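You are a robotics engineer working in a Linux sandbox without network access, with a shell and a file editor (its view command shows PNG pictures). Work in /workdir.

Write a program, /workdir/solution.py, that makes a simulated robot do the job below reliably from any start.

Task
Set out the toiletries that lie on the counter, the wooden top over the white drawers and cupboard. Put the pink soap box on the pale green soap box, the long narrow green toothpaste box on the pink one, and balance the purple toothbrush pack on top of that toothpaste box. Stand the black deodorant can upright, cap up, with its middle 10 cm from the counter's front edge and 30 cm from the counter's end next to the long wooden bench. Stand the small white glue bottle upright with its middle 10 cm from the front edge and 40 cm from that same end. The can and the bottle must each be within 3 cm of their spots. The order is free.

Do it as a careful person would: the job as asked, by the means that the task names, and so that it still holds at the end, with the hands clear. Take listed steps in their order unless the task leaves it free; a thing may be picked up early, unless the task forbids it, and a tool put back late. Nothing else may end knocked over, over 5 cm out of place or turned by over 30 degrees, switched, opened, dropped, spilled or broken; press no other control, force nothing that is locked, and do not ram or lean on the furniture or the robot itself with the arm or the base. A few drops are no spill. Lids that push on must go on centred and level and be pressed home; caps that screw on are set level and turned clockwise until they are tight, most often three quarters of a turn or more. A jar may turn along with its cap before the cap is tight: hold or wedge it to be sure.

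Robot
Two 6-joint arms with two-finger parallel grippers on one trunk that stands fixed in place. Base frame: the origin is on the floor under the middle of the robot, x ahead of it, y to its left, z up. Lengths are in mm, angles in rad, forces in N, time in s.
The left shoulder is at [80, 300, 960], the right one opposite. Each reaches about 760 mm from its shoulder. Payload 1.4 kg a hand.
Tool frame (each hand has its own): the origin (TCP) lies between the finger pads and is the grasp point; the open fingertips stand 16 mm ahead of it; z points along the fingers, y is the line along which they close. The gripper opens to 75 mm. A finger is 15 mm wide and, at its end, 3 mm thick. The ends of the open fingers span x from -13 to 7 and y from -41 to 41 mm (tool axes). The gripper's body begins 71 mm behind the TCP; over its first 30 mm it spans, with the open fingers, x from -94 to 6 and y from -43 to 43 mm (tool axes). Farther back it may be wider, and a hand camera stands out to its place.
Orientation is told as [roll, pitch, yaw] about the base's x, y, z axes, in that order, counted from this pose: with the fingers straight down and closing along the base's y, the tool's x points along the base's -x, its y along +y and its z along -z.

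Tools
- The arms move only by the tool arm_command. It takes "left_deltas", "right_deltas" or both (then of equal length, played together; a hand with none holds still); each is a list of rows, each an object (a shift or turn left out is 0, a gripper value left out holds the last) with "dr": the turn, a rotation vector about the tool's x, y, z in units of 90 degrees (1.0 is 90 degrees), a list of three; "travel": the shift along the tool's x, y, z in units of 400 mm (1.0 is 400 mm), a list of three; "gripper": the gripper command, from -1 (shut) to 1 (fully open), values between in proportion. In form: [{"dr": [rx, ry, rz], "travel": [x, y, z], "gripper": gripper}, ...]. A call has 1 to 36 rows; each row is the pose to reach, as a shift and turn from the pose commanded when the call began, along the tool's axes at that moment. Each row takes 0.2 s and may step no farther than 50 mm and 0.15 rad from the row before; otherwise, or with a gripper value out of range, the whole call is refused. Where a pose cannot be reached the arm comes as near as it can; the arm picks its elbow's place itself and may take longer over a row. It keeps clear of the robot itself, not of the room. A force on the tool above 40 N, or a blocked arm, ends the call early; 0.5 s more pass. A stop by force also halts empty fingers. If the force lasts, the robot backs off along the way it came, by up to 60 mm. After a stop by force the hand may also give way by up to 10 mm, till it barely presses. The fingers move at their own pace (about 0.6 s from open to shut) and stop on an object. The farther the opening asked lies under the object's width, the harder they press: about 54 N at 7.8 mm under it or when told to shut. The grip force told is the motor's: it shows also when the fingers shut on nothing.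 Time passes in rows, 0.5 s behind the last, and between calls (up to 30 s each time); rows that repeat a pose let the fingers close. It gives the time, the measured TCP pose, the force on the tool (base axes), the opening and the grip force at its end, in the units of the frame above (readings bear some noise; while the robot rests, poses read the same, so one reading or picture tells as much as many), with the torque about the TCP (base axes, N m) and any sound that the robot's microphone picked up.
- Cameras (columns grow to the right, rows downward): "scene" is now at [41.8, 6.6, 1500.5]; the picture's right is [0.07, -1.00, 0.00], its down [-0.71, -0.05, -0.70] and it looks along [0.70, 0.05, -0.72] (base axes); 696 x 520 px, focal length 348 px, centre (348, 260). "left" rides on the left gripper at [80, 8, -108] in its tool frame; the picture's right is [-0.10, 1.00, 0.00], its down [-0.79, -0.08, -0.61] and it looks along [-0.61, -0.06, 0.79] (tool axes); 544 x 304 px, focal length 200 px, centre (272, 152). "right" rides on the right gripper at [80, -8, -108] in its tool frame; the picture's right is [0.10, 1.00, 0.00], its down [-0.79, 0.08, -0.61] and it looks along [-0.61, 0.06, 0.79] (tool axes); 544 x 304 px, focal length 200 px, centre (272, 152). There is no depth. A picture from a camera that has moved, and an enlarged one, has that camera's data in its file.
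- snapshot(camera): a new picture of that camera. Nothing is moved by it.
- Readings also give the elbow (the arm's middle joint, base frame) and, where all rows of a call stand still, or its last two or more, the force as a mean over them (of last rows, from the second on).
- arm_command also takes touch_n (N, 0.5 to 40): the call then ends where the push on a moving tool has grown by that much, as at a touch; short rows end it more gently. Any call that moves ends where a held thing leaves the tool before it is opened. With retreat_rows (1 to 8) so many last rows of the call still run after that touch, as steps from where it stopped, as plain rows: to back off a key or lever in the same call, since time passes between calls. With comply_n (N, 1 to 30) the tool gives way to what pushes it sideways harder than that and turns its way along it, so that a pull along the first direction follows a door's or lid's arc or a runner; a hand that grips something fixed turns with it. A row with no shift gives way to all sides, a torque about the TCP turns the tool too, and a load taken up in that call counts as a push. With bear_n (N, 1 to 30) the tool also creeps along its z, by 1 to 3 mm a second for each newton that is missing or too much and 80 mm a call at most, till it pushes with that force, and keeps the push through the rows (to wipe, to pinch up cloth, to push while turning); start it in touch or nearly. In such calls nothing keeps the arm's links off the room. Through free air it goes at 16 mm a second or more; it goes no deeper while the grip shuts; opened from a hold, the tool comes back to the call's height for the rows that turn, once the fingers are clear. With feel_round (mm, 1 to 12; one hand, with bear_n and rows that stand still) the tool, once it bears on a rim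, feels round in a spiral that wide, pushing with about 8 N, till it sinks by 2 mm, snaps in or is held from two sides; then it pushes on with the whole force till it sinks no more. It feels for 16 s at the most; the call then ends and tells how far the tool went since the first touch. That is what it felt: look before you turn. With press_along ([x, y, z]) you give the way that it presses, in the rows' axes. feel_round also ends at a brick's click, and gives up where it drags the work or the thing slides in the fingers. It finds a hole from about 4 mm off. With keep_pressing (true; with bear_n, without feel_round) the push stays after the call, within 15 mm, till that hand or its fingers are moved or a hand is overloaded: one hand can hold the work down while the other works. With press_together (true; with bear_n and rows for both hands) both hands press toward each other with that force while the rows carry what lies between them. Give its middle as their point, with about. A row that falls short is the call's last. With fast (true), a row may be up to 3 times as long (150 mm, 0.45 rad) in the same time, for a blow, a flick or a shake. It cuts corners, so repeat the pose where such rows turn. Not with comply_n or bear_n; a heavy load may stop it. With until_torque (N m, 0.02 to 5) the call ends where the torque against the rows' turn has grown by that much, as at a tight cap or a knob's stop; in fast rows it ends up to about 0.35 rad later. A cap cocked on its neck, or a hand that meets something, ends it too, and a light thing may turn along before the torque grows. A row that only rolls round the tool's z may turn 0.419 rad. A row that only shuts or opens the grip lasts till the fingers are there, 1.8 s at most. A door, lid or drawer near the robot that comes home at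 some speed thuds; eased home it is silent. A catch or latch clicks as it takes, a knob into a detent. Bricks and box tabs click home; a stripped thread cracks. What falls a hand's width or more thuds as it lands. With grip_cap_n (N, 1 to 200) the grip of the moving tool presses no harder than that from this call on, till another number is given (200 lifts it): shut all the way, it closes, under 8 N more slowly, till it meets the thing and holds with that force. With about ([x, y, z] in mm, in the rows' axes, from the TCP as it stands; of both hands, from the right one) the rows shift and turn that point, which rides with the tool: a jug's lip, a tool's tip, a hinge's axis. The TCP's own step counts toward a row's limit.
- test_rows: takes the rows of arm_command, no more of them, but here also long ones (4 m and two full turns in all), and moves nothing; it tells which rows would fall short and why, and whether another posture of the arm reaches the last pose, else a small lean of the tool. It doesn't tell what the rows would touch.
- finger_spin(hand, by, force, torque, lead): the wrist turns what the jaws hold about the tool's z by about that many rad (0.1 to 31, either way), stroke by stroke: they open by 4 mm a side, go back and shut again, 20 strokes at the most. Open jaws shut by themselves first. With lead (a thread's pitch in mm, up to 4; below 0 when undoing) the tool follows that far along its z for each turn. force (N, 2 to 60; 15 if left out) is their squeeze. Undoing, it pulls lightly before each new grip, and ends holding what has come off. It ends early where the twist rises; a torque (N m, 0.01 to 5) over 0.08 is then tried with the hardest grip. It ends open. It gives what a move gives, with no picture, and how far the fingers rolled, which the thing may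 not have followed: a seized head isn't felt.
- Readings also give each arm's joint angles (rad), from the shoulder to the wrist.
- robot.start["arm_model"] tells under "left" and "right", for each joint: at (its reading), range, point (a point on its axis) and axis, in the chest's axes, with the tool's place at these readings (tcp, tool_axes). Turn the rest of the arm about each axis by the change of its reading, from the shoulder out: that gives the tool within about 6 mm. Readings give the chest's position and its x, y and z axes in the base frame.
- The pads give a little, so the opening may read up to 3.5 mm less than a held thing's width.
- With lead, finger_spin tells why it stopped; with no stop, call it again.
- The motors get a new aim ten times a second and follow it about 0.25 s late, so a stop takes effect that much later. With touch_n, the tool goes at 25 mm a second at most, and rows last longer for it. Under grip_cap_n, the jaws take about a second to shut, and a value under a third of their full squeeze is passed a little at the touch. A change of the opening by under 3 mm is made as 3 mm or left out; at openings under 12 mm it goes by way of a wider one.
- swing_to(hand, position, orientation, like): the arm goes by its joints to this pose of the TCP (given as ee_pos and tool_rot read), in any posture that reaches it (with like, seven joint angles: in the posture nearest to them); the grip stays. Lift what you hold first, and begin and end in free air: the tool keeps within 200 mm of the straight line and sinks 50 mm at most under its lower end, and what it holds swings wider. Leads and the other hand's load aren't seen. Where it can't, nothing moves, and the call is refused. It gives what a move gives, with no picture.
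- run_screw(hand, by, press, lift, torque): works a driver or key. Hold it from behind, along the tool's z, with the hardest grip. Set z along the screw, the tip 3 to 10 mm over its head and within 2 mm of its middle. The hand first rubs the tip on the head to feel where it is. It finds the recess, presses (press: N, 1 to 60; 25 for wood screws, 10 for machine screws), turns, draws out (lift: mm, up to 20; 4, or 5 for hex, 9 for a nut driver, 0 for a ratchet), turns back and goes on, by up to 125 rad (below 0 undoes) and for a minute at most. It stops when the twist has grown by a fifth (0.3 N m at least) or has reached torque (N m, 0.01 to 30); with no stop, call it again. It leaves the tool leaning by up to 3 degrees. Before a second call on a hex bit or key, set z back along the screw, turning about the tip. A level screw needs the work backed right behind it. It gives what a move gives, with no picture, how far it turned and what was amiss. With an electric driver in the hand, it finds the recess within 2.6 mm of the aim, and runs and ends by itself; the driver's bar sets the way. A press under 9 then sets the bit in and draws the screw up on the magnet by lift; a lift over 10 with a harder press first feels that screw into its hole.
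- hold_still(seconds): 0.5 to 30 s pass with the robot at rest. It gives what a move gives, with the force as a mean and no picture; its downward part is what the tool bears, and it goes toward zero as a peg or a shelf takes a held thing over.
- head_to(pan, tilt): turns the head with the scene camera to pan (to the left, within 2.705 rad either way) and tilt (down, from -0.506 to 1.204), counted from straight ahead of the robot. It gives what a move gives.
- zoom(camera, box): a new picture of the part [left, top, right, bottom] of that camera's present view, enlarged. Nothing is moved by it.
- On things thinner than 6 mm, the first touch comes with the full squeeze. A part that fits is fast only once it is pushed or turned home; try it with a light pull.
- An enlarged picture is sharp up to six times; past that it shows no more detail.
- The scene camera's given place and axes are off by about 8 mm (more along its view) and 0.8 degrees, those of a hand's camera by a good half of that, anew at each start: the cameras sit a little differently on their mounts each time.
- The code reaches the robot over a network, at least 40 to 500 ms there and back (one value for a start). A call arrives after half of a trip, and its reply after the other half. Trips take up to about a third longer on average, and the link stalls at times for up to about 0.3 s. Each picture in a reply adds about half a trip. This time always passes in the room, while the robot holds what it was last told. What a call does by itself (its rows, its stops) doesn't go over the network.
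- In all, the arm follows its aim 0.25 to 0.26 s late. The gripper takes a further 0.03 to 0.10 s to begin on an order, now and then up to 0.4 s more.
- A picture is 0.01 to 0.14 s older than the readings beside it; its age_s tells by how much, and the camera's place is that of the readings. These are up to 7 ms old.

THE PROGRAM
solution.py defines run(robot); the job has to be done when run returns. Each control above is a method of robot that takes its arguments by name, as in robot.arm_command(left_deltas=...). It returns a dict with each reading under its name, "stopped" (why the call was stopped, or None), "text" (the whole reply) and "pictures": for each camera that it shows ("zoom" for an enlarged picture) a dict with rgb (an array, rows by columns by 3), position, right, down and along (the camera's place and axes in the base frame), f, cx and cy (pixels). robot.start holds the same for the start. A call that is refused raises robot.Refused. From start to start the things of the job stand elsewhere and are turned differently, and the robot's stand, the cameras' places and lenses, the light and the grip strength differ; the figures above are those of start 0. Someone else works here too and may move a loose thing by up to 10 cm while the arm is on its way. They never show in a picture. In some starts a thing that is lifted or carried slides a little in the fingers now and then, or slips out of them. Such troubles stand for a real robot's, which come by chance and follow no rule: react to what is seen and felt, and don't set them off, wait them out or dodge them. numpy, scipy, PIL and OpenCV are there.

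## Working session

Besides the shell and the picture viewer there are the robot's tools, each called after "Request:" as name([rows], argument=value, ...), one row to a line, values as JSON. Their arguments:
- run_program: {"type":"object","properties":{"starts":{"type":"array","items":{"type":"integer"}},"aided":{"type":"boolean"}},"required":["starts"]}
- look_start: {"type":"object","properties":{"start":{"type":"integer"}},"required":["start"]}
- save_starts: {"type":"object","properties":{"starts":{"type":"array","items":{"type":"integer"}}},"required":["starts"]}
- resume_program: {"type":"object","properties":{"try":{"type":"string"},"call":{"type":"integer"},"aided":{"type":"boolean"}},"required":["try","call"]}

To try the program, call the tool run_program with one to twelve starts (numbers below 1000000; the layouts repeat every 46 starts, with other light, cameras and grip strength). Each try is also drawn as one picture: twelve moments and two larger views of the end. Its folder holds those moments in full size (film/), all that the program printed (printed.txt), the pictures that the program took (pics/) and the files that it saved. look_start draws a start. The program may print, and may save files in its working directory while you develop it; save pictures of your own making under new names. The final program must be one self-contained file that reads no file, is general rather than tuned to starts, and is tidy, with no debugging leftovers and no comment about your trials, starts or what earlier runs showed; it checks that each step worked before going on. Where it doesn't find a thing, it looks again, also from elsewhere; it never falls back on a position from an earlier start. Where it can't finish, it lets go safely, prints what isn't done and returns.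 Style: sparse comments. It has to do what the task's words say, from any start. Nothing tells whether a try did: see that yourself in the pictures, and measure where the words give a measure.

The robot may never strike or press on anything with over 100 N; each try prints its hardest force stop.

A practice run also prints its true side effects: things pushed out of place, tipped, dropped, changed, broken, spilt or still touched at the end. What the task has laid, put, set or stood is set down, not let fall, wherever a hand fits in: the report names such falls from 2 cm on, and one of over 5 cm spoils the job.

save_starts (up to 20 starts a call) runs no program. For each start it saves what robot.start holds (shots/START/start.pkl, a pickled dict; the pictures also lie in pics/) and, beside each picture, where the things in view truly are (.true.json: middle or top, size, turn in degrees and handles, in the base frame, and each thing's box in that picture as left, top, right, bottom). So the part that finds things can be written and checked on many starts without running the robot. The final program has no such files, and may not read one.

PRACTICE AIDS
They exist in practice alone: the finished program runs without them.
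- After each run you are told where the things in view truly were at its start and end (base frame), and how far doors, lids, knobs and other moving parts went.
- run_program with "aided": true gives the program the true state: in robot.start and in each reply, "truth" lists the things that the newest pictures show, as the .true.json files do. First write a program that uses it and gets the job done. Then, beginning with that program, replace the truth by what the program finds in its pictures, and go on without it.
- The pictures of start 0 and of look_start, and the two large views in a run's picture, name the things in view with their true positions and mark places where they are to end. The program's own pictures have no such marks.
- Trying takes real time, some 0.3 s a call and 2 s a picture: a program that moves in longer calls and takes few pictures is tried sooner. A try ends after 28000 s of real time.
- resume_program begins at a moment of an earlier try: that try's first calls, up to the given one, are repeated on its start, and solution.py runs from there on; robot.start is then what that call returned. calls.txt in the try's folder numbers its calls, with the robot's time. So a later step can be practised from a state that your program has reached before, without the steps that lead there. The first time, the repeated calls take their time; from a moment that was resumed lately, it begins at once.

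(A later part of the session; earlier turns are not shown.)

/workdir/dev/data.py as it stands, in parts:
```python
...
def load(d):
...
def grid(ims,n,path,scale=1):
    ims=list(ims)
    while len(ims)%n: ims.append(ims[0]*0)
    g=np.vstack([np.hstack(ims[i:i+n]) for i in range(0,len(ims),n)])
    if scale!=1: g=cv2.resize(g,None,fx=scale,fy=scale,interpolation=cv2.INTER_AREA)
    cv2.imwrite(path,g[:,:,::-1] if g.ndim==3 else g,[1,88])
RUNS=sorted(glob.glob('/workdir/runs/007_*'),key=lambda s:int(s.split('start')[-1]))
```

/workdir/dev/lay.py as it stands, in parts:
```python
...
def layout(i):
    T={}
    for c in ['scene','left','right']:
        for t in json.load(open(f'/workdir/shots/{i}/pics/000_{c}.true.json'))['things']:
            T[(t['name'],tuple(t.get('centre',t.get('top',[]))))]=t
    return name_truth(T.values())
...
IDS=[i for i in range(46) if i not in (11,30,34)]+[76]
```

```bash
cd /workdir && cat dev/vis.py dev/load.py dev/data.py dev/lay.py dev/e3.py
```

```text
import numpy as np, cv2
from scipy.spatial import ConvexHull
from scipy.ndimage import gaussian_filter1d
from kin import *
class View:
    def __init__(s,pic):
        s.rgb=pic['rgb'];s.pos=np.array(pic['position'],float)
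        u,_,vt=np.linalg.svd(np.array([pic['right'],pic['down'],pic['along']]).T);s.R=u@vt
        s.f=pic['f'];s.c=np.array([pic['cx'],pic['cy']])-.5
        lab=cv2.cvtColor(s.rgb.astype('f')/255,cv2.COLOR_RGB2Lab)
        s.lab=cv2.GaussianBlur(lab*np.float32([1,2,2]),(0,0),.6)
        s.free=np.ones(s.rgb.shape[:2],np.uint8)
    def project(s,P):
        q=(P-s.pos)@s.R;return s.c+s.f*q[...,:2]/np.maximum(q[...,2:],1)
    def shift(s,x,about):
        r=rv(x[3:]);s.pos=about+r@(s.pos-about)+x[:3];s.R=r@s.R
def sample(im,uv):
    sh=uv.shape[:-1];u=uv.reshape(sh[0],-1,2).astype('f')
    return cv2.remap(im,u[...,0],u[...,1],cv2.INTER_LINEAR,borderMode=cv2.BORDER_REPLICATE).reshape(*sh,*im.shape[2:])
CORN=np.array([[x,y,z] for x in(-1,1) for y in(-1,1) for z in(-1,1)],float)
def box_edges(c,R,half,eye):
    e=(eye-c)@R;out=[]
    for i in range(8):
        for ax,bit in enumerate((4,2,1)):
            if not i&bit and any(CORN[i,k]*e[k]>half[k] for k in range(3) if k!=ax):
                out.append(c+(CORN[[i,i|bit]]*half)@R.T)
    return out
def hull_edges(V,eye):
    d=V.mean(0)-eye;d/=np.linalg.norm(d);a=np.cross(d,[.3,.5,.81]);a/=np.linalg.norm(a)
    q=(V-eye)@np.array([a,np.cross(d,a),d]).T
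    k=ConvexHull(q[:,:2]/np.maximum(q[:,2:],1e-3)).vertices
    return list(np.stack([V[k],V[np.roll(k,-1)]],1))
def lathe(prof,sy=1,n=20):
    a=np.arange(n)*2*np.pi/n
    return np.array([[r*np.cos(t),sy*r*np.sin(t),z] for z,r in prof for t in a])
def hidden(P,eye,solid):
    c,R,half,_=solid;a=(P-c)@R;d=(eye-c)@R-a
    d=np.where(np.abs(d)<1e-9,1e-9,d);t0=(-half-a)/d;t1=(half-a)/d
    lo=np.minimum(t0,t1).max(-1);hi=np.maximum(t0,t1).min(-1)
    return (hi>np.maximum(lo,1e-3))&(lo<1)
def samples(v,edges,blockers,step=7):
    P,T=[],[]
    for a,b in edges:
        L=np.linalg.norm(b-a);n=max(1,int(L/2))
        p=a+(np.arange(n)[:,None]+.5)/n*(b-a)
        P.append(p);T.append(np.tile((b-a)/n,(n,1)))
    P=np.concatenate(P);T=np.concatenate(T)
    uv=v.project(P);ok=((P-v.pos)@v.R[:,2]>25)&(uv>3).all(1)&(uv<np.array(v.rgb.shape[1::-1])-4).all(1)
    P,T,uv=P[ok],T[ok],uv[ok]
    s=np.cumsum(np.linalg.norm(v.project(P+T)-uv,axis=1))//step
    k=np.flatnonzero(np.diff(s)>0);P,T,uv=P[k],T[k],uv[k]
    ok=v.free[uv[:,1].round().astype(int),uv[:,0].round().astype(int)]>0
    for b in blockers: ok&=~hidden(P,v.pos,b)
    return P[ok],T[ok]
def profiles(v,P,T,K):
    uv=v.project(P);t=v.project(P+T*.1)-uv;t/=np.linalg.norm(t,axis=1,keepdims=True);n=t[:,::-1]*[1,-1]
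    d=np.arange(-K-1,K+2)
    g=uv[:,None,None]+d[:,None,None]*n[:,None,None]+np.arange(-3,4,1.5)[:,None]*t[:,None,None]
    c=sample(v.lab,g);gr=(c[:,2:]-c[:,:-2])/2
    m=np.linalg.norm(gr.mean(2),axis=-1);coh=m/(np.linalg.norm(gr,axis=-1).mean(2)+.3)
    m=m*coh**2
    pk=np.zeros_like(m);a,b,c=m[:,:-2],m[:,1:-1],m[:,2:]
    top=(b>a)&(b>=c);off=np.where(top,.5*(a-c)/np.minimum(a-2*b+c,-1e-6),0)
    w=top*b**2/(b**2+3.0**2)*(sample(v.free,g[:,2:-2,2])>0)
    pk[:,1:-1]+=w*(1-np.abs(off));pk[:,2:]+=w*np.maximum(off,0);pk[:,:-2]+=w*np.maximum(-off,0)
    return uv,n,pk
def solve(J,pk,sig,tries,rng=np.random.default_rng(0),wt=None):
    K=(pk.shape[1]-1)//2;d=np.arange(-K,K+1);A=J*sig;idx=np.arange(len(J))
    wt=np.ones(len(J)) if wt is None else wt
    def table(s): return np.log(1+6*gaussian_filter1d(pk,s,axis=1,mode='constant')*np.sqrt(s)*2.5)
    def score(X,tab):
        k=np.clip(np.round(X@A.T).astype(int)+K,0,2*K);return (tab[idx,k]*wt).sum(1)*.3-.5*(X**2).sum(1)
    X=np.vstack([np.zeros(len(sig)),rng.standard_normal((tries,len(sig)))])
    s0=max(1.,K/9)
    X=X[np.argsort(-score(X,table(s0)))[:max(1,min(12,tries))]]
    for s in np.geomspace(s0*1.3,.8,10):
        r=d-(X@A.T)[:,:,None];w=pk*np.exp(-.5*(r/s)**2);tot=w.sum(2)
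        e=(w*r).sum(2)/(tot+1e-9);W=wt*.3*tot/(tot+.15)/s**2
        H=np.einsum('kn,ni,nj->kij',W,A,A)+np.eye(len(sig))
        X=X+np.linalg.solve(H,((W*e)@A-X)[...,None])[...,0]
    b=np.argmax(score(X,table(1.)))
    return X[b]*sig,tot[b],np.linalg.inv(H[b])*np.outer(sig,sig)
def jac(v,P,n,about):
    uv=v.project(P);out=[]
    for k in range(6):
        x=np.zeros(6);x[k]=.1 if k<3 else 1e-4
        Q=P+x[:3]+np.cross(x[3:],P-about)
        out.append(((v.project(Q)-uv)*n).sum(1)/x[k])
    return np.array(out).T
import glob,sys,pickle,os,time
sys.path.insert(0,'/workdir/dev')
for _f in sorted(glob.glob('/workdir/src/[0-9]*.py')): exec(compile(open(_f).read(),_f,'exec'))
from data import load,grid,RUNS,name_truth
from lay import layout,IDS
np.set_printoptions(precision=1,suppress=True,linewidth=170)
def truth_world(T):
    th=make_things();W={}
    for k,t in T.items():
        if k not in th: continue
        c=t['centre'];R=rz(np.radians(t['yaw']))
        if k=='can':
            R=rx(-np.pi/2);c=np.array(c)+[0,6,0]
        W[k]=th[k].resting(c,R,900)
    if 'counter' in T: C=np.array(T['counter']['top'],float)
    else: C=np.array(T['can']['centre'])+[198.,-148,0]
    counter=Thing('counter',COUNTER_SIZE).at([C[0]+23,C[1]+4,900-12.75],np.eye(3))
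    return counter,W
import pickle,sys,os,cv2,glob,numpy as np
sys.path.insert(0,'/workdir/dev')
def name_truth(L):
    o={}
    soaps=sorted([t for t in L if t['name']=='soap box'],key=lambda t:-t['centre'][1])
    if len(soaps)==2: o['pink'],o['green']=soaps
    for t in L:
        k={'toothpaste box':'paste','toothbrush pack':'pack','deodorant can':'can','deodorant cap':'cap','glue bottle':'glue','orange juice bottle':'juice','drink can':'drink','counter':'counter'}.get(t['name'])
        if k:o[k]=t
    return o
def load(d):
    log=pickle.load(open(d+'/log.pkl','rb'))
    Z=[(n,k,list(r['pictures'].values())[0],st,r.get('truth')) for n,k,r,st in log[1:] if r.get('pictures')]
    T=name_truth(Z[0][4])
    if 'counter' not in T:
        x,y,_=T['can']['centre'];T['counter']={'top':[x+198,y-148,900]}
    return dict(T=T,over=Z[0][2],full=Z[1][2],halves=[Z[2][2],Z[3][2]],near=dict(zip(('pink','green','paste','pack','can','glue'),[z[2] for z in Z[4:10]])),
      hand=[(k['camera'],k['target'],p,st,Z[i+1][2]) for i,(n,k,p,st,_) in enumerate(Z) if 'target' in k],
      tips=[(k['camera'],Z[i-1][2],p,st) for i,(n,k,p,st,_) in enumerate(Z) if n=='zoom' and k['camera']!='scene'])
def grid(ims,n,path,scale=1):
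    ims=list(ims)
    while len(ims)%n: ims.append(ims[0]*0)
    g=np.vstack([np.hstack(ims[i:i+n]) for i in range(0,len(ims),n)])
    if scale!=1: g=cv2.resize(g,None,fx=scale,fy=scale,interpolation=cv2.INTER_AREA)
    cv2.imwrite(path,g[:,:,::-1] if g.ndim==3 else g,[1,88])
RUNS=sorted(glob.glob('/workdir/runs/007_*'),key=lambda s:int(s.split('start')[-1]))
import pickle,json,os,numpy as np
def layout(i):
    T={}
    for c in ['scene','left','right']:
        for t in json.load(open(f'/workdir/shots/{i}/pics/000_{c}.true.json'))['things']:
            T[(t['name'],tuple(t.get('centre',t.get('top',[]))))]=t
    return name_truth(T.values())
def name_truth(L):
    o={}
    soaps=sorted([t for t in L if t['name']=='soap box'],key=lambda t:-t['centre'][1])
    if len(soaps)==2: o['pink'],o['green']=soaps
    for t in L:
        k={'toothpaste box':'paste','toothbrush pack':'pack','deodorant can':'can','deodorant cap':'cap','glue bottle':'glue','orange juice bottle':'juice','drink can':'drink','counter':'counter'}.get(t['name'])
        if k:o[k]=t
    return o
IDS=[i for i in range(46) if i not in (11,30,34)]+[76]
def run(robot):
    b=B(robot);rng=np.random.default_rng(int(robot.start['pictures']['scene']['f']*10))
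    for h in SIDE: b.rise(h); b.park(h)
    b.call('head_to',pan=0.15,tilt=0.85)
    r=b.call('snapshot',camera='scene');c=r['pictures']['scene']
    T=name_truth(r['truth'])
    if 'counter' not in T:
        x,y,_=T['can']['centre'];T['counter']={'top':[x+198,y-148,900]}
    S=truth_solids(T);C=np.array(T['counter']['top'])
    b.zoom(c,C+[-100,0,0],1350)
    b.zoom(c,C+[-130,240,0],720);b.zoom(c,C+[-130,-240,0],720)
    for k in ('pink','green','paste','pack','can','glue'): b.zoom(c,T[k]['centre'],300)
    def free(h,a,bq,m=12):
        q=a+np.linspace(0,1,30)[:,None]*(bq-a)
        return clearance(h,q,75,S.values()).min()>m
    def go(h,q1):
        q0=b.q(h)
        for u in (0,.15,.3,.5,.7):
            v0=q0-[0,u,0,0,0,0];v1=q1-[0,u,0,0,0,0]
            if free(h,q0,v0) and free(h,v0,v1,30 if u else 15) and free(h,v1,q1):
                if u: b.joint(h,v0);b.joint(h,v1)
                b.joint(h,q1);return True
        return False
    for h,ks in (('left',('can','glue','pink')),('right',('pink','green','paste','pack'))):
        b.call('snapshot',camera=h);b.call('zoom',camera=h,box=[181,90,363,192])
        for k in ks:
            t=T[k];N=600
            yaw=np.radians(t['yaw'] if k not in('can',) else 90)+np.pi*rng.integers(0,2,N)
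            if k in('glue','pack','green'): yaw=rng.uniform(-1.5,1.5,N)
            th=rng.uniform(-.6,1.0,N)
            R=rz(yaw)@ry(-th)@rx(rng.uniform(-.1,.1,N))@DOWN
            p=np.array(t['centre'])+[0,0,10+(60 if k=='green' else 0)]-R[:,:,2]*45+[0,0,25]
            q,m=ik(h,p,R);ok=(m>.06)&(clearance(h,q,75,S.values())>16)
            if not ok.any(): print('none',k);continue
            i=np.flatnonzero(ok)[0]
            if go(h,q[i]):
                b.call('snapshot',camera=h);LOG[-1][1]['target']=k
                b.zoom(c,t['centre'],500)
        go(h,np.array([-SIDE[h]*1.15,-.35,1.75,1.2,0,0]))
    pickle.dump(LOG,open('log.pkl','wb'))
```

```bash
cd /workdir && cat dev/t5.py dev/t7.py dev/t9.py dev/t11.py dev/t12.py
```

```text
import sys;sys.path.insert(0,'dev')
from data import *
from vis import *
exec(open('dev/col.py').read())
np.set_printoptions(precision=1,suppress=True,linewidth=170)
def edges_of(k,S,eye):
    c,R,half,_=S[k]
    if k in('pink','green','paste'): return box_edges(c,R,half,eye)
    if k=='pack':
        V=c+np.array([[-118,-18,-6.5],[118,-18,-6.5],[118,18,-6.5],[-118,18,-6.5]])@R.T;return list(np.stack([V,np.roll(V,1,0)],1))
    if k=='can': return hull_edges(c+lathe([(-64,22),(-61,24.5),(61,24.5),(64,22)])@R.T,eye)
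    return []
def counter_edges(C,x0=-281,x1=327,y0=-501,y1=509,th=25.5):
    V=C+np.array([[x0,y0,0],[x0,y1,0],[x1,y1,0],[x1,y0,0],[x0,y0,-th],[x0,y1,-th]])
    return [V[[0,1]],V[[1,2]],V[[2,3]],V[[3,0]],V[[4,5]]]
def fitcam(v,S,C,about,sig,Ks,counter=True):
    p0=about.copy();R0=v.R.copy();pos0=v.pos.copy();x=np.zeros(6)
    for K,tries in Ks:
        PT=[samples(v,e,[S[j] for j in S if j!=k and j not in('pack','counter')]) for k in S for e in [edges_of(k,S,v.pos) if k!='counter' else (counter_edges(C) if counter else [])] if e]
        P=np.concatenate([a for a,b in PT]);T=np.concatenate([b for a,b in PT])
        uv,n,pk=profiles(v,P,T,K)
        dx,tot,cov=solve(-jac(v,P,n,about),pk,sig,tries)
        v.shift(dx,about);about=about+dx[:3]
    return about-p0,np.degrees(Rot.from_matrix(v.R@R0.T).as_rotvec()),P,tot,cov
def draw(v,P,tot):
    im=v.rgb.copy()
    for u,t in zip(v.project(P),tot): cv2.circle(im,tuple((u*16).astype(int)),14,(0,255,0) if t>.25 else (255,0,0),-1,16,4)
    return im
if __name__=='__main__':
  for r in RUNS:
    D=load(r);S=truth_solids(D['T']);C=np.array(D['T']['counter']['top'],float)
    v=View(D['full'])
    dp,dr,P,tot,cov=fitcam(v,S,C,v.pos.copy(),np.array([6,6,6,.012,.012,.012]),[(20,1500),(5,0),(4,0)],False)
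    o=[]
    for e in counter_edges(C):
        P,T=samples(v,[e],[S[j] for j in S if j not in('pack','counter')]);uv,n,pk=profiles(v,P,T,12)
        J=jac(v,P,n,C);ax=0 if abs(T[0,0])<1e-6 else 1
        ds=np.arange(-25,25,.5);sc=[np.mean([np.interp(d*J[i,ax],np.arange(-12,13),pk[i]) for i in range(len(P))]) for d in ds]
        o.append(ds[np.argmax(sc)])
    print(r[-8:],dp,dr,(tot>.25).mean().round(2),np.array(o))
import sys;sys.path.insert(0,'dev')
from t5 import *
ims=[]
for r in RUNS:
    D=load(r);S=truth_solids(D['T']);C=np.array(D['T']['counter']['top'],float)
    for h,k,pic,st,sz in D['hand']:
        v=View(pic);p=np.array(st[h+'_ee_pos']);R=rot_of(st[h+'_tool_rot'])
        H=hand_points(75)[:,:3];v.free[:]=1
        for part in (H[(H[:,1]>30)&(H[:,2]>-63)],H[(H[:,1]<-30)&(H[:,2]>-63)],H[(H[:,2]<-50)&(H[:,2]>-85)]):
            cv2.fillConvexPoly(v.free,cv2.convexHull(v.project(p+part@R.T).astype('i')),0)
        v.free=cv2.erode(v.free,np.ones((15,15),'u1'))
        dp,dr,P,tot,cov=fitcam(v,S,C,p,np.array([6,6,6,.05,.05,.05]),[(36,4000),(8,300),(4,0)])
        q=qof(h,st[h+'_joint angles'])
        print(r[-7:],h[0],f'{k:5}',dp,dr,'tool',R.T@dp,R.T@dr,(tot>.25).mean().round(2),len(P),'q',np.degrees(q).astype(int))
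        ims.append(draw(v,P,tot))
grid(ims[:12],3,'dev/a.jpg')
import sys;sys.path.insert(0,'dev')
from t5 import *
V=np.array([[-45,2.8,-27],[-20,.5,-1.5],[-2,0,15.2],[6.5,0.3,15.8],[6.8,2.3,15.5],[7,4.8,6],[7,7,-5],[7,10,-16],[7,16,-29.3]],float)
def fe(V,g=37.5):
    out=[]
    for s in(-1,1):
        W=(V+[0,g,0])*[1,s,1];out+=list(np.stack([W[:-1],W[1:]],1))
    return out
cams=[]
for r in RUNS:
    D=load(r)
    for h,full,z,st in D['tips']:
        p=np.array(st[h+'_ee_pos']);R=rot_of(st[h+'_tool_rot']);vs=[]
        for pic in(full,z):
            v=View(pic);v.pos=(v.pos-p)@R;v.R=R.T@v.R;vs.append(v)
        cams.append((h,vs,vs[0].pos.copy(),vs[0].R.copy()))
sig=np.array([4,4,4,.006,.006,.006])
for it in range(10):
    rows=[];rhs=[];X=[];ims=[]
    for ci,(h,vs,p0,R0) in enumerate(cams):
        if it==0:
            v=vs[0];P,T=samples(v,fe(V),[],4);uv,n,pk=profiles(v,P,T,16)
            dx,tot,cov=solve(-jac(v,P,n,v.pos),pk,sig,1500)
            for v in vs: v.shift(dx,v.pos.copy())
        x=np.r_[vs[0].pos-p0,Rot.from_matrix(vs[0].R@R0.T).as_rotvec()];X.append(x)
        A=np.zeros((6,len(V)*2+6*len(cams)));o=len(V)*2+6*ci;A[:,o:o+6]=np.diag(1/sig);rows.append(A);rhs.append(-x/sig)
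        for v in vs:
            for j,e in enumerate(fe(V)):
                P,T=samples(v,[e],[],3)
                if not len(P):continue
                s=-1 if j<len(V)-1 else 1;j%=len(V)-1
                uv,n,pk=profiles(v,P,T,7);J=jac(v,P,n,v.pos);d=np.arange(-7,8)
                w=pk*np.exp(-.5*(d/max(1.5,4-it*.5))**2);t=w.sum(1);ee=(w*d).sum(1)/(t+1e-9)
                a=np.linalg.norm(P-e[0],axis=1)/np.linalg.norm(e[1]-e[0])
                A=np.zeros((len(P),len(V)*2+6*len(cams)));A[:,o:o+6]=-J
                for jj,ww in((j,1-a),(j+1,a)): A[:,2*jj]=J[:,1]*s*ww;A[:,2*jj+1]=J[:,2]*ww
                W=np.sqrt(t/(t+.3));rows.append(A*W[:,None]);rhs.append(ee*W)
    A=np.zeros((len(V)*2,len(V)*2+6*len(cams)));A[:,:len(V)*2]=np.diag(np.tile([1,3.],len(V)));A[4,4]=A[7,7]=100;rows.append(A);rhs.append(np.zeros(len(A)))
    dx=np.linalg.lstsq(np.vstack(rows),np.concatenate(rhs),rcond=None)[0]
    V[:,1:]+=dx[:len(V)*2].reshape(-1,2)
    for ci,(h,vs,p0,R0) in enumerate(cams):
        for v in vs: v.shift(dx[len(V)*2+6*ci:][:6],v.pos.copy())
    print(np.std(np.concatenate(rhs)))
print(V.round(1).tolist());X=np.array(X)*[1,1,1,57.3,57.3,57.3];print(X[::2].mean(0),X[1::2].mean(0),X.std(0))
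print(X)
for h,vs,_,_ in cams[4:6]:
  for v in vs:
    P,T=samples(v,fe(V),[],4);ims.append(draw(v,P,P[:,0]*0+1))
grid(ims,2,'dev/a.jpg')
import sys;sys.path.insert(0,'dev')
from t5 import *
from lay import layout
def cases():
    for r in RUNS:
        D=load(r);yield r[-7:],D['full'],D['T'],None
    for i in sorted(int(d) for d in os.listdir('shots') if os.path.exists(f'shots/{d}/start.pkl')):
        s=pickle.load(open(f'shots/{i}/start.pkl','rb'));T=layout(i)
        if 'counter' not in T:
            x,y,_=T['can']['centre'];T['counter']={'top':[x+198,y-148,900]}
        yield i,s['pictures']['scene'],T,s
if __name__=='__main__':
  out={};tiles=[]
  for name,pic,T,s in cases():
    S=truth_solids(T);C=np.array(T['counter']['top'],float);v=View(pic)
    if s:
        for h in SIDE:
            q=qof(h,s[h+'_joint angles'])[None];p,R=fk(h,q);H=hand_points(75);A,ra=arm_points(h,q)
            P=np.r_[p+H[:,:3]@R[0].T,A[0]];r=np.r_[H[:,3],ra]+22
            for u,d,rr in zip(v.project(P),(P-v.pos)@v.R[:,2],r): cv2.circle(v.free,tuple(u.astype(int)),int(rr*v.f/d),0,-1)
    fitcam(v,S,C,v.pos.copy(),np.array([8,8,8,.01,.01,.01]),[(12,1500),(4,0)])
    lg=np.log(v.rgb.astype('f')+6);F=np.dstack([lg[...,0]-lg[...,1],lg[...,1]-lg[...,2],lg[...,1]])
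    def pix(V):
        m=np.zeros_like(v.free);cv2.fillConvexPoly(m,cv2.convexHull(v.project(V).round().astype('i')),1);m=cv2.erode(m,np.ones((3,3),'u1'))&v.free
        return F[m>0]
    W=pix(C+CORN*[270,490,0]);w=np.median(W,0)
    out.setdefault('wood',[]).append(pix(C+[150,0,0]+CORN*[130,480,0])-w)
    for k in('pink','green','paste','pack','can','glue','juice','drink'):
        if k in S:
            c,R,half,rd=S[k]
            V=c+(lathe([(-half[2],half[0]*.7),(half[2]*(.3 if k in('glue','juice') else 1),half[0]*.7)]) if rd else CORN*half*([1,1,0] if k=='pack' else 1)-([0,0,6] if k=='pack' else np.zeros(3)))@R.T
            out.setdefault(k,[]).append(pix(V)-w)
    out.setdefault('w',[]).append(w)
  pickle.dump(out,open('dev/colours.pkl','wb'))
  np.set_printoptions(precision=2)
  w=np.array(out.pop('w'));print('wood abs',w.min(0),w.max(0))
  for k,L in out.items():
    M=np.array([np.median(x,0) for x in L if len(x)>60]);print(k,len(M),M.min(0),np.median(M,0),M.max(0))
    X=np.concatenate([x[np.random.randint(0,len(x),600)] for x in L if len(x)>60])
    row=[]
    for a,b,ra,rb in((0,1,(-.8,.6),(-1,.8)),(0,2,(-.8,.6),(-2,.7))):
        H=np.histogram2d(X[:,b],X[:,a],(180,140),(rb,ra))[0][::-1];im=cv2.applyColorMap((255*np.log1p(H)/np.log1p(H.max())).astype('u1'),cv2.COLORMAP_INFERNO)[...,::-1]
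        im=cv2.resize(im,None,fx=2,fy=1.5,interpolation=0);im[:,160]=120;im[int(270*rb[1]/(rb[1]-rb[0]))]=120
        for t in np.arange(-.8,.6,.2): im[-6:,int(round((t+.8)*200))]=255
        cv2.putText(im,k+(' b' if b==1 else ' L'),(2,14),0,.5,(255,255,255));row.append(im)
    tiles.append(np.hstack(row))
  grid(tiles,3,'dev/a.jpg')
exec(open('/workdir/dev/load.py').read())
import t5,vis
ims=[]
for r in RUNS[:2]:
    D=load(r);counter,W=truth_world(D['T']);S=t5.truth_solids(D['T']);C=np.array(D['T']['counter']['top'],float)
    v=vis.View(D['full']);p0=v.pos.copy()
    dp,dr,*_=t5.fitcam(v,S,C,v.pos.copy(),np.array([6,6,6,.012,.012,.012]),[(20,1500),(5,0),(4,0)])
    for k,pic,sz in (('glue',D['near']['glue'],150),('can',D['near']['can'],200),('juice',D['halves'][0],200),('pack',D['near']['pack'],330)):
        v=vis.View(pic);v.shift(np.r_[dp,np.radians(dr)],p0)
        c=v.project(W[k].p);s=440/2/sz if k!='glue' else 1.6
        im=cv2.warpAffine(v.rgb,np.array([[s,0,220-s*c[0]],[0,s,220-s*c[1]]]),(440,440),flags=cv2.INTER_CUBIC)
        for kk in([k,'drink'] if k=='juice' else [k]):
          for a,b in v.project(W[kk].edges(v.pos)):
            cv2.line(im,tuple((((a-c)*s+220)*16).astype(int)),tuple((((b-c)*s+220)*16).astype(int)),(255,0,0),1,16,4)
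        ims.append(im)
grid(ims,4,'dev/a.jpg')
```

View /workdir/start0/pics/000_scene.png

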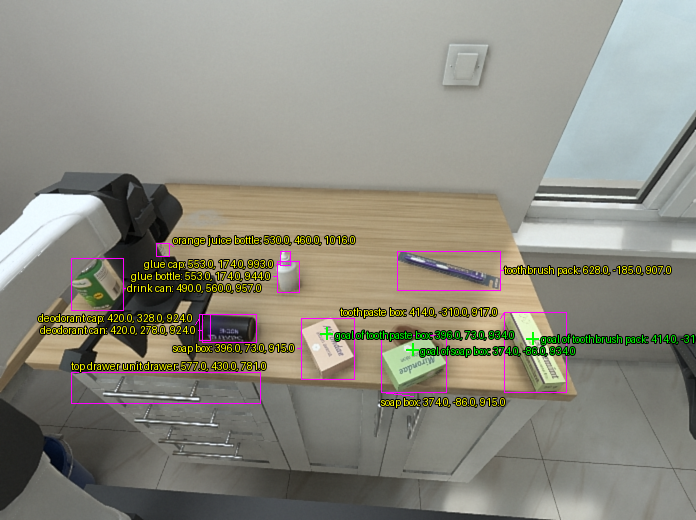

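```bash
cd /workdir && python -c "
exec(open('dev/load.py').read())
ims=[]
for d in RUNS[:4]:
    D=load(d); ims.append(D['full']['rgb'])
grid(ims,2,'dev/a.jpg')
for i in IDS:
    T=layout(i);C=T['counter']['top'] if 'counter' in T else None
    print(i,C,{k:(T[k]['centre'][0],T[k]['centre'][1],T[k]['yaw']) for k in ('pack','paste','pink','green','glue') if k in T})
"
```

```text
0 [618.0, 130.0, 900.0] {'pack': (628.0, -185.0, 71.0), 'paste': (414.0, -310.0, -173.0), 'pink': (396.0, 73.0, -149.0), 'green': (374.0, -86.0, 117.0), 'glue': (553.0, 174.0, 120.0)}
1 [668.0, 130.0, 900.0] {'pack': (716.0, -249.0, -51.0), 'paste': (507.0, -308.0, -68.0), 'pink': (457.0, 60.0, -154.0), 'green': (489.0, -106.0, -81.0), 'glue': (573.0, 226.0, -97.0)}
2 None {'pack': (732.0, -244.0, -60.0), 'paste': (558.0, -288.0, 21.0), 'pink': (495.0, -30.0, -169.0), 'green': (521.0, -161.0, -158.0), 'glue': (662.0, 80.0, -50.0)}
3 [718.0, 80.0, 900.0] {'pack': (701.0, -117.0, 136.0), 'paste': (499.0, -388.0, 4.0), 'pink': (505.0, 63.0, 6.0), 'green': (529.0, -182.0, 126.0), 'glue': (659.0, 124.0, 49.0)}
4 [768.0, 130.0, 900.0] {'pack': (832.0, -212.0, 59.0), 'paste': (615.0, -285.0, 109.0), 'pink': (530.0, -7.0, 84.0), 'green': (574.0, -119.0, 10.0), 'glue': (694.0, 297.0, 61.0)}
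5 [668.0, 130.0, 900.0] {'pack': (668.0, -80.0, -96.0), 'paste': (556.0, -187.0, -90.0), 'pink': (435.0, 0.0, 5.0), 'green': (458.0, -224.0, 109.0), 'glue': (594.0, 143.0, 75.0)}
6 [618.0, 80.0, 900.0] {'pack': (620.0, -167.0, 127.0), 'paste': (412.0, -322.0, 65.0), 'pink': (418.0, 35.0, -69.0), 'green': (414.0, -103.0, 116.0), 'glue': (536.0, 104.0, -54.0)}
7 None {'pack': (703.0, -191.0, 156.0), 'paste': (570.0, -353.0, -137.0), 'pink': (445.0, 47.0, -147.0), 'green': (485.0, -138.0, -175.0), 'glue': (619.0, 90.0, 26.0)}
8 [668.0, 130.0, 900.0] {'pack': (632.0, -158.0, -106.0), 'paste': (501.0, -186.0, 82.0), 'pink': (488.0, -42.0, -95.0), 'green': (422.0, -209.0, 84.0), 'glue': (600.0, 310.0, -10.0)}
9 [718.0, 80.0, 900.0] {'pack': (716.0, -219.0, 137.0), 'paste': (522.0, -383.0, -165.0), 'pink': (528.0, -15.0, -46.0), 'green': (481.0, -270.0, -112.0), 'glue': (654.0, 155.0, 113.0)}
10 [718.0, 180.0, 900.0] {'pack': (743.0, -63.0, 36.0), 'paste': (617.0, -261.0, -2.0), 'pink': (494.0, 124.0, 30.0), 'green': (478.0, -130.0, 179.0), 'glue': (646.0, 326.0, -128.0)}
12 [718.0, 130.0, 900.0] {'pack': (642.0, -243.0, -80.0), 'paste': (508.0, -238.0, -159.0), 'pink': (512.0, 0.0, -177.0), 'green': (504.0, -86.0, 176.0), 'glue': (657.0, 274.0, -43.0)}
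13 [618.0, 80.0, 900.0] {'pack': (613.0, -159.0, 59.0), 'paste': (497.0, -325.0, 90.0), 'pink': (428.0, 64.0, -20.0), 'green': (389.0, -152.0, -110.0)}
14 [668.0, 130.0, 900.0] {'pack': (642.0, -103.0, -51.0), 'paste': (556.0, -316.0, 107.0), 'pink': (415.0, 68.0, 93.0), 'green': (453.0, -119.0, -9.0), 'glue': (577.0, 220.0, -76.0)}
15 [668.0, 130.0, 900.0] {'pack': (681.0, -112.0, -27.0), 'paste': (481.0, -247.0, -37.0), 'pink': (468.0, 52.0, 168.0), 'green': (433.0, -117.0, -71.0), 'glue': (577.0, 188.0, -161.0)}
16 [668.0, 180.0, 900.0] {'pack': (612.0, -294.0, 1.0), 'paste': (433.0, -211.0, -80.0), 'pink': (479.0, 97.0, -152.0), 'green': (470.0, -45.0, 11.0), 'glue': (576.0, 376.0, 141.0)}
17 [668.0, 130.0, 900.0] {'pack': (698.0, -137.0, 156.0), 'paste': (482.0, -264.0, 127.0), 'pink': (481.0, 134.0, 90.0), 'green': (429.0, -110.0, -178.0), 'glue': (610.0, 175.0, -101.0)}
18 [768.0, 30.0, 900.0] {'pack': (768.0, -273.0, 44.0), 'paste': (604.0, -371.0, -117.0), 'pink': (534.0, -109.0, 159.0), 'green': (549.0, -217.0, 10.0), 'glue': (672.0, 50.0, 155.0)}
19 [668.0, 130.0, 900.0] {'pack': (620.0, -160.0, 94.0), 'paste': (465.0, -337.0, -157.0), 'pink': (463.0, 121.0, 80.0), 'green': (435.0, -143.0, 119.0), 'glue': (587.0, 267.0, -118.0)}
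20 [668.0, 180.0, 900.0] {'pack': (647.0, -220.0, -93.0), 'paste': (481.0, -234.0, 142.0), 'pink': (444.0, 172.0, 121.0), 'green': (439.0, -37.0, -167.0), 'glue': (600.0, 264.0, 27.0)}
21 [668.0, 80.0, 900.0] {'pack': (719.0, -288.0, -167.0), 'paste': (529.0, -338.0, 75.0), 'pink': (428.0, -52.0, 157.0), 'green': (432.0, -152.0, -176.0), 'glue': (589.0, 152.0, 116.0)}
22 [668.0, 130.0, 900.0] {'pack': (717.0, -201.0, -89.0), 'paste': (631.0, -274.0, 82.0), 'pink': (477.0, 21.0, -62.0), 'green': (453.0, -186.0, -13.0), 'glue': (582.0, 183.0, -105.0)}
23 [668.0, 130.0, 900.0] {'pack': (711.0, -130.0, 174.0), 'paste': (467.0, -270.0, -11.0), 'pink': (479.0, 28.0, 32.0), 'green': (463.0, -130.0, 105.0), 'glue': (597.0, 172.0, -163.0)}
24 [718.0, 130.0, 900.0] {'pack': (698.0, -119.0, 74.0), 'paste': (619.0, -284.0, -1.0), 'pink': (519.0, 89.0, -22.0), 'green': (524.0, -100.0, 126.0), 'glue': (625.0, 131.0, -59.0)}
25 [668.0, 80.0, 900.0] {'pack': (699.0, -278.0, -146.0), 'paste': (480.0, -305.0, 49.0), 'pink': (479.0, -26.0, 45.0), 'green': (475.0, -166.0, -147.0), 'glue': (586.0, 108.0, -131.0)}
26 [718.0, 80.0, 900.0] {'pack': (711.0, -170.0, 55.0), 'paste': (530.0, -319.0, -3.0), 'pink': (500.0, 17.0, 42.0), 'green': (506.0, -219.0, -124.0), 'glue': (632.0, 223.0, 100.0)}
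27 [668.0, 80.0, 900.0] {'pack': (667.0, -234.0, -142.0), 'paste': (470.0, -326.0, -168.0), 'pink': (428.0, 86.0, -57.0), 'green': (460.0, -180.0, 122.0), 'glue': (578.0, 85.0, -71.0)}
28 [668.0, 130.0, 900.0] {'pack': (685.0, -209.0, 146.0), 'paste': (483.0, -338.0, -7.0), 'pink': (496.0, 32.0, -77.0), 'green': (430.0, -227.0, 152.0), 'glue': (610.0, 253.0, 135.0)}
29 [668.0, 130.0, 900.0] {'pack': (703.0, -195.0, -21.0), 'paste': (632.0, -302.0, 13.0), 'pink': (483.0, 62.0, 71.0), 'green': (436.0, -155.0, -73.0), 'glue': (572.0, 286.0, -155.0)}
31 [718.0, 80.0, 900.0] {'pack': (647.0, -122.0, 60.0), 'paste': (517.0, -318.0, 30.0), 'pink': (491.0, -92.0, -142.0), 'green': (492.0, -203.0, -176.0), 'glue': (639.0, 236.0, -54.0)}
32 [668.0, 30.0, 900.0] {'pack': (704.0, -230.0, -81.0), 'paste': (518.0, -405.0, -138.0), 'pink': (480.0, 39.0, -142.0), 'green': (425.0, -280.0, 175.0), 'glue': (582.0, 214.0, -30.0)}
33 [668.0, 180.0, 900.0] {'pack': (656.0, -202.0, 89.0), 'paste': (431.0, -211.0, 101.0), 'pink': (483.0, 98.0, -78.0), 'green': (474.0, -19.0, 170.0), 'glue': (575.0, 281.0, 168.0)}
35 [718.0, 80.0, 900.0] {'pack': (675.0, -120.0, 81.0), 'paste': (579.0, -337.0, -159.0), 'pink': (508.0, -5.0, -47.0), 'green': (495.0, -129.0, 17.0), 'glue': (666.0, 213.0, 147.0)}
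36 [668.0, 80.0, 900.0] {'pack': (706.0, -252.0, 119.0), 'paste': (497.0, -341.0, 80.0), 'pink': (462.0, 76.0, 43.0), 'green': (464.0, -75.0, 73.0), 'glue': (610.0, 167.0, -16.0)}
37 [668.0, 130.0, 900.0] {'pack': (712.0, -225.0, 148.0), 'paste': (530.0, -283.0, -119.0), 'pink': (472.0, 46.0, 43.0), 'green': (472.0, -120.0, 24.0), 'glue': (606.0, 180.0, 103.0)}
38 [718.0, 80.0, 900.0] {'pack': (693.0, -171.0, -130.0), 'paste': (519.0, -370.0, 157.0), 'pink': (497.0, 83.0, -64.0), 'green': (486.0, -143.0, 4.0), 'glue': (622.0, 244.0, 136.0)}
39 [718.0, 180.0, 900.0] {'pack': (748.0, -121.0, 107.0), 'paste': (500.0, -247.0, 177.0), 'pink': (518.0, 77.0, 117.0), 'green': (494.0, -65.0, -128.0), 'glue': (658.0, 299.0, 72.0)}
40 [668.0, 130.0, 900.0] {'pack': (694.0, -186.0, -136.0), 'paste': (488.0, -314.0, 52.0), 'pink': (477.0, 50.0, -154.0), 'green': (441.0, -68.0, -92.0), 'glue': (597.0, 164.0, -92.0)}
41 [668.0, 130.0, 900.0] {'pack': (712.0, -201.0, -175.0), 'paste': (475.0, -291.0, 33.0), 'pink': (461.0, 22.0, -110.0), 'green': (438.0, -141.0, 105.0), 'glue': (575.0, 169.0, -133.0)}
42 [668.0, 130.0, 900.0] {'pack': (590.0, -200.0, -90.0), 'paste': (651.0, -244.0, -89.0), 'pink': (473.0, 28.0, 67.0), 'green': (483.0, -246.0, -106.0), 'glue': (602.0, 262.0, -77.0)}
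43 [718.0, 130.0, 900.0] {'pack': (733.0, -86.0, -133.0), 'paste': (638.0, -268.0, -33.0), 'pink': (520.0, 13.0, 106.0), 'green': (480.0, -189.0, 86.0), 'glue': (654.0, 278.0, 52.0)}
44 [668.0, 130.0, 900.0] {'pack': (616.0, -123.0, 71.0), 'paste': (488.0, -283.0, -117.0), 'pink': (461.0, 74.0, -86.0), 'green': (462.0, -137.0, -15.0), 'glue': (579.0, 269.0, 54.0)}
45 [668.0, 80.0, 900.0] {'pack': (600.0, -307.0, 90.0), 'paste': (520.0, -320.0, 90.0), 'pink': (467.0, -21.0, 157.0), 'green': (435.0, -304.0, -113.0), 'glue': (589.0, 187.0, 34.0)}
76 [718.0, 130.0, 900.0] {'pack': (648.0, -122.0, 67.0), 'paste': (526.0, -322.0, -18.0), 'pink': (480.0, 17.0, -64.0), 'green': (488.0, -132.0, 153.0), 'glue': (625.0, 269.0, -58.0)}
```

View /workdir/dev/a.jpg

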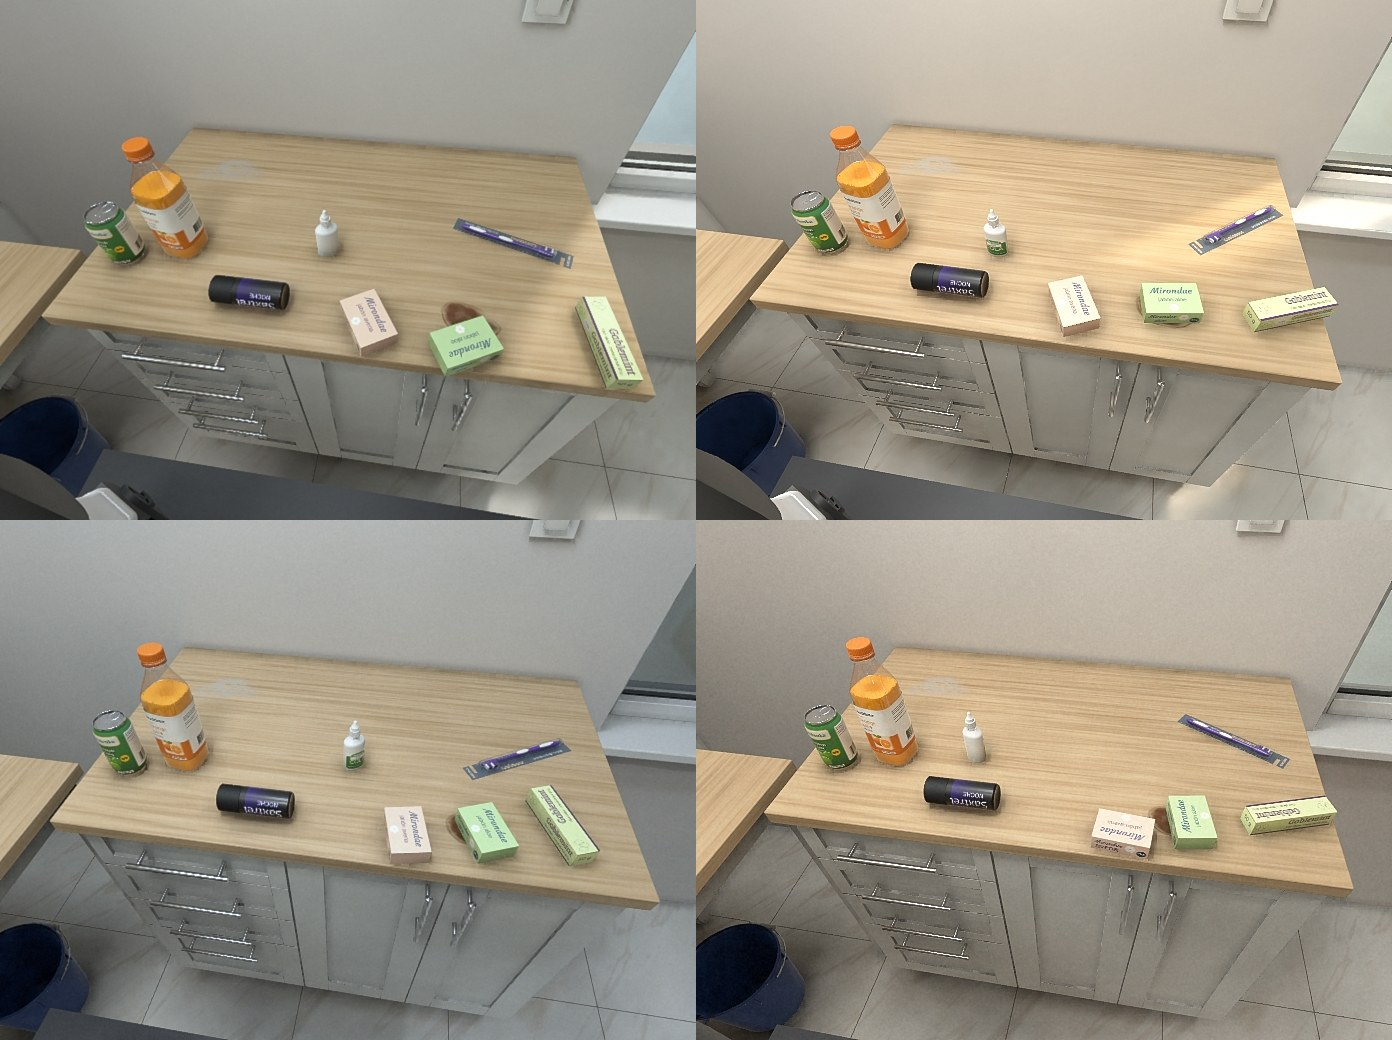

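```bash
cd /workdir && cat > dev/gmm.py <<'E'
import pickle,numpy as np
C=pickle.load(open('dev/colours.pkl','rb'));C.pop('w')
rng=np.random.default_rng(0)
def em(X,k):
    best=None
    for t in range(4):
        m=X[rng.choice(len(X),k)];s=np.tile(X.std(0),(k,1));w=np.ones(k)/k
        for i in range(60):
            p=w*np.exp(-.5*(((X[:,None]-m)/s)**2).sum(2))/s.prod(1)/15.75;tot=p.sum(1)+.01
            r=p/tot[:,None];n=r.sum(0)+1e-6;w=n/n.sum();m=r.T@X/n[:,None]
            s=np.sqrt((r[:,:,None]*(X[:,None]-m)**2).sum(0)/n[:,None]+np.array([.015,.02,.04])**2)
        ll=np.log(tot).mean()
        if best is None or ll>best[0]:best=(ll,w,m,s)
    return best
for k,L in C.items():
    X=np.concatenate([x[rng.integers(0,len(x),250)] for x in L if len(x)>60])
    ll,w,m,s=em(X,3 if k!='wood' else 2);o=np.argsort(-w)
    print(f'    "{k}": [',', '.join('('+', '.join(str(int(round(v*100))) for v in np.r_[w[i],m[i],s[i]])+')' for i in o),'],',round(ll,2),sep='')
E
python dev/gmm.py
```

```text
    "wood": [(96, 0, 1, -1, 2, 3, 6), (4, -5, -10, 1, 2, 4, 11)],6.22
    "pink": [(67, -8, -15, 29, 4, 3, 6), (20, 6, -4, -37, 4, 4, 16), (13, -6, -18, -1, 4, 6, 18)],4.28
    "green": [(55, -24, 1, 32, 3, 4, 6), (26, -22, 11, -25, 6, 8, 18), (19, -20, -9, 24, 6, 6, 15)],3.8
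    "paste": [(48, -16, -5, 31, 3, 7, 9), (38, -13, 7, -10, 3, 8, 15), (14, -6, -1, -34, 5, 14, 28)],3.0
    "pack": [(41, -11, -25, -23, 4, 10, 32), (34, -18, -30, -54, 4, 5, 14), (25, -2, -61, -80, 6, 11, 26)],2.09
    "can": [(41, -13, -24, -80, 3, 4, 40), (35, 0, -25, -140, 6, 33, 41), (24, -9, -44, -73, 3, 9, 29)],1.5
    "glue": [(53, -9, -13, -6, 3, 4, 12), (32, -13, -20, 23, 2, 3, 11), (15, -27, 20, -53, 11, 17, 25)],3.73
    "juice": [(57, 19, 56, -2, 6, 11, 8), (28, 29, 70, -39, 4, 23, 9), (15, -7, -13, -1, 3, 3, 12)],2.36
    "drink": [(51, -11, -19, -16, 2, 3, 8), (26, -13, -13, 2, 5, 10, 28), (23, -51, 30, -49, 11, 10, 16)],3.35
```

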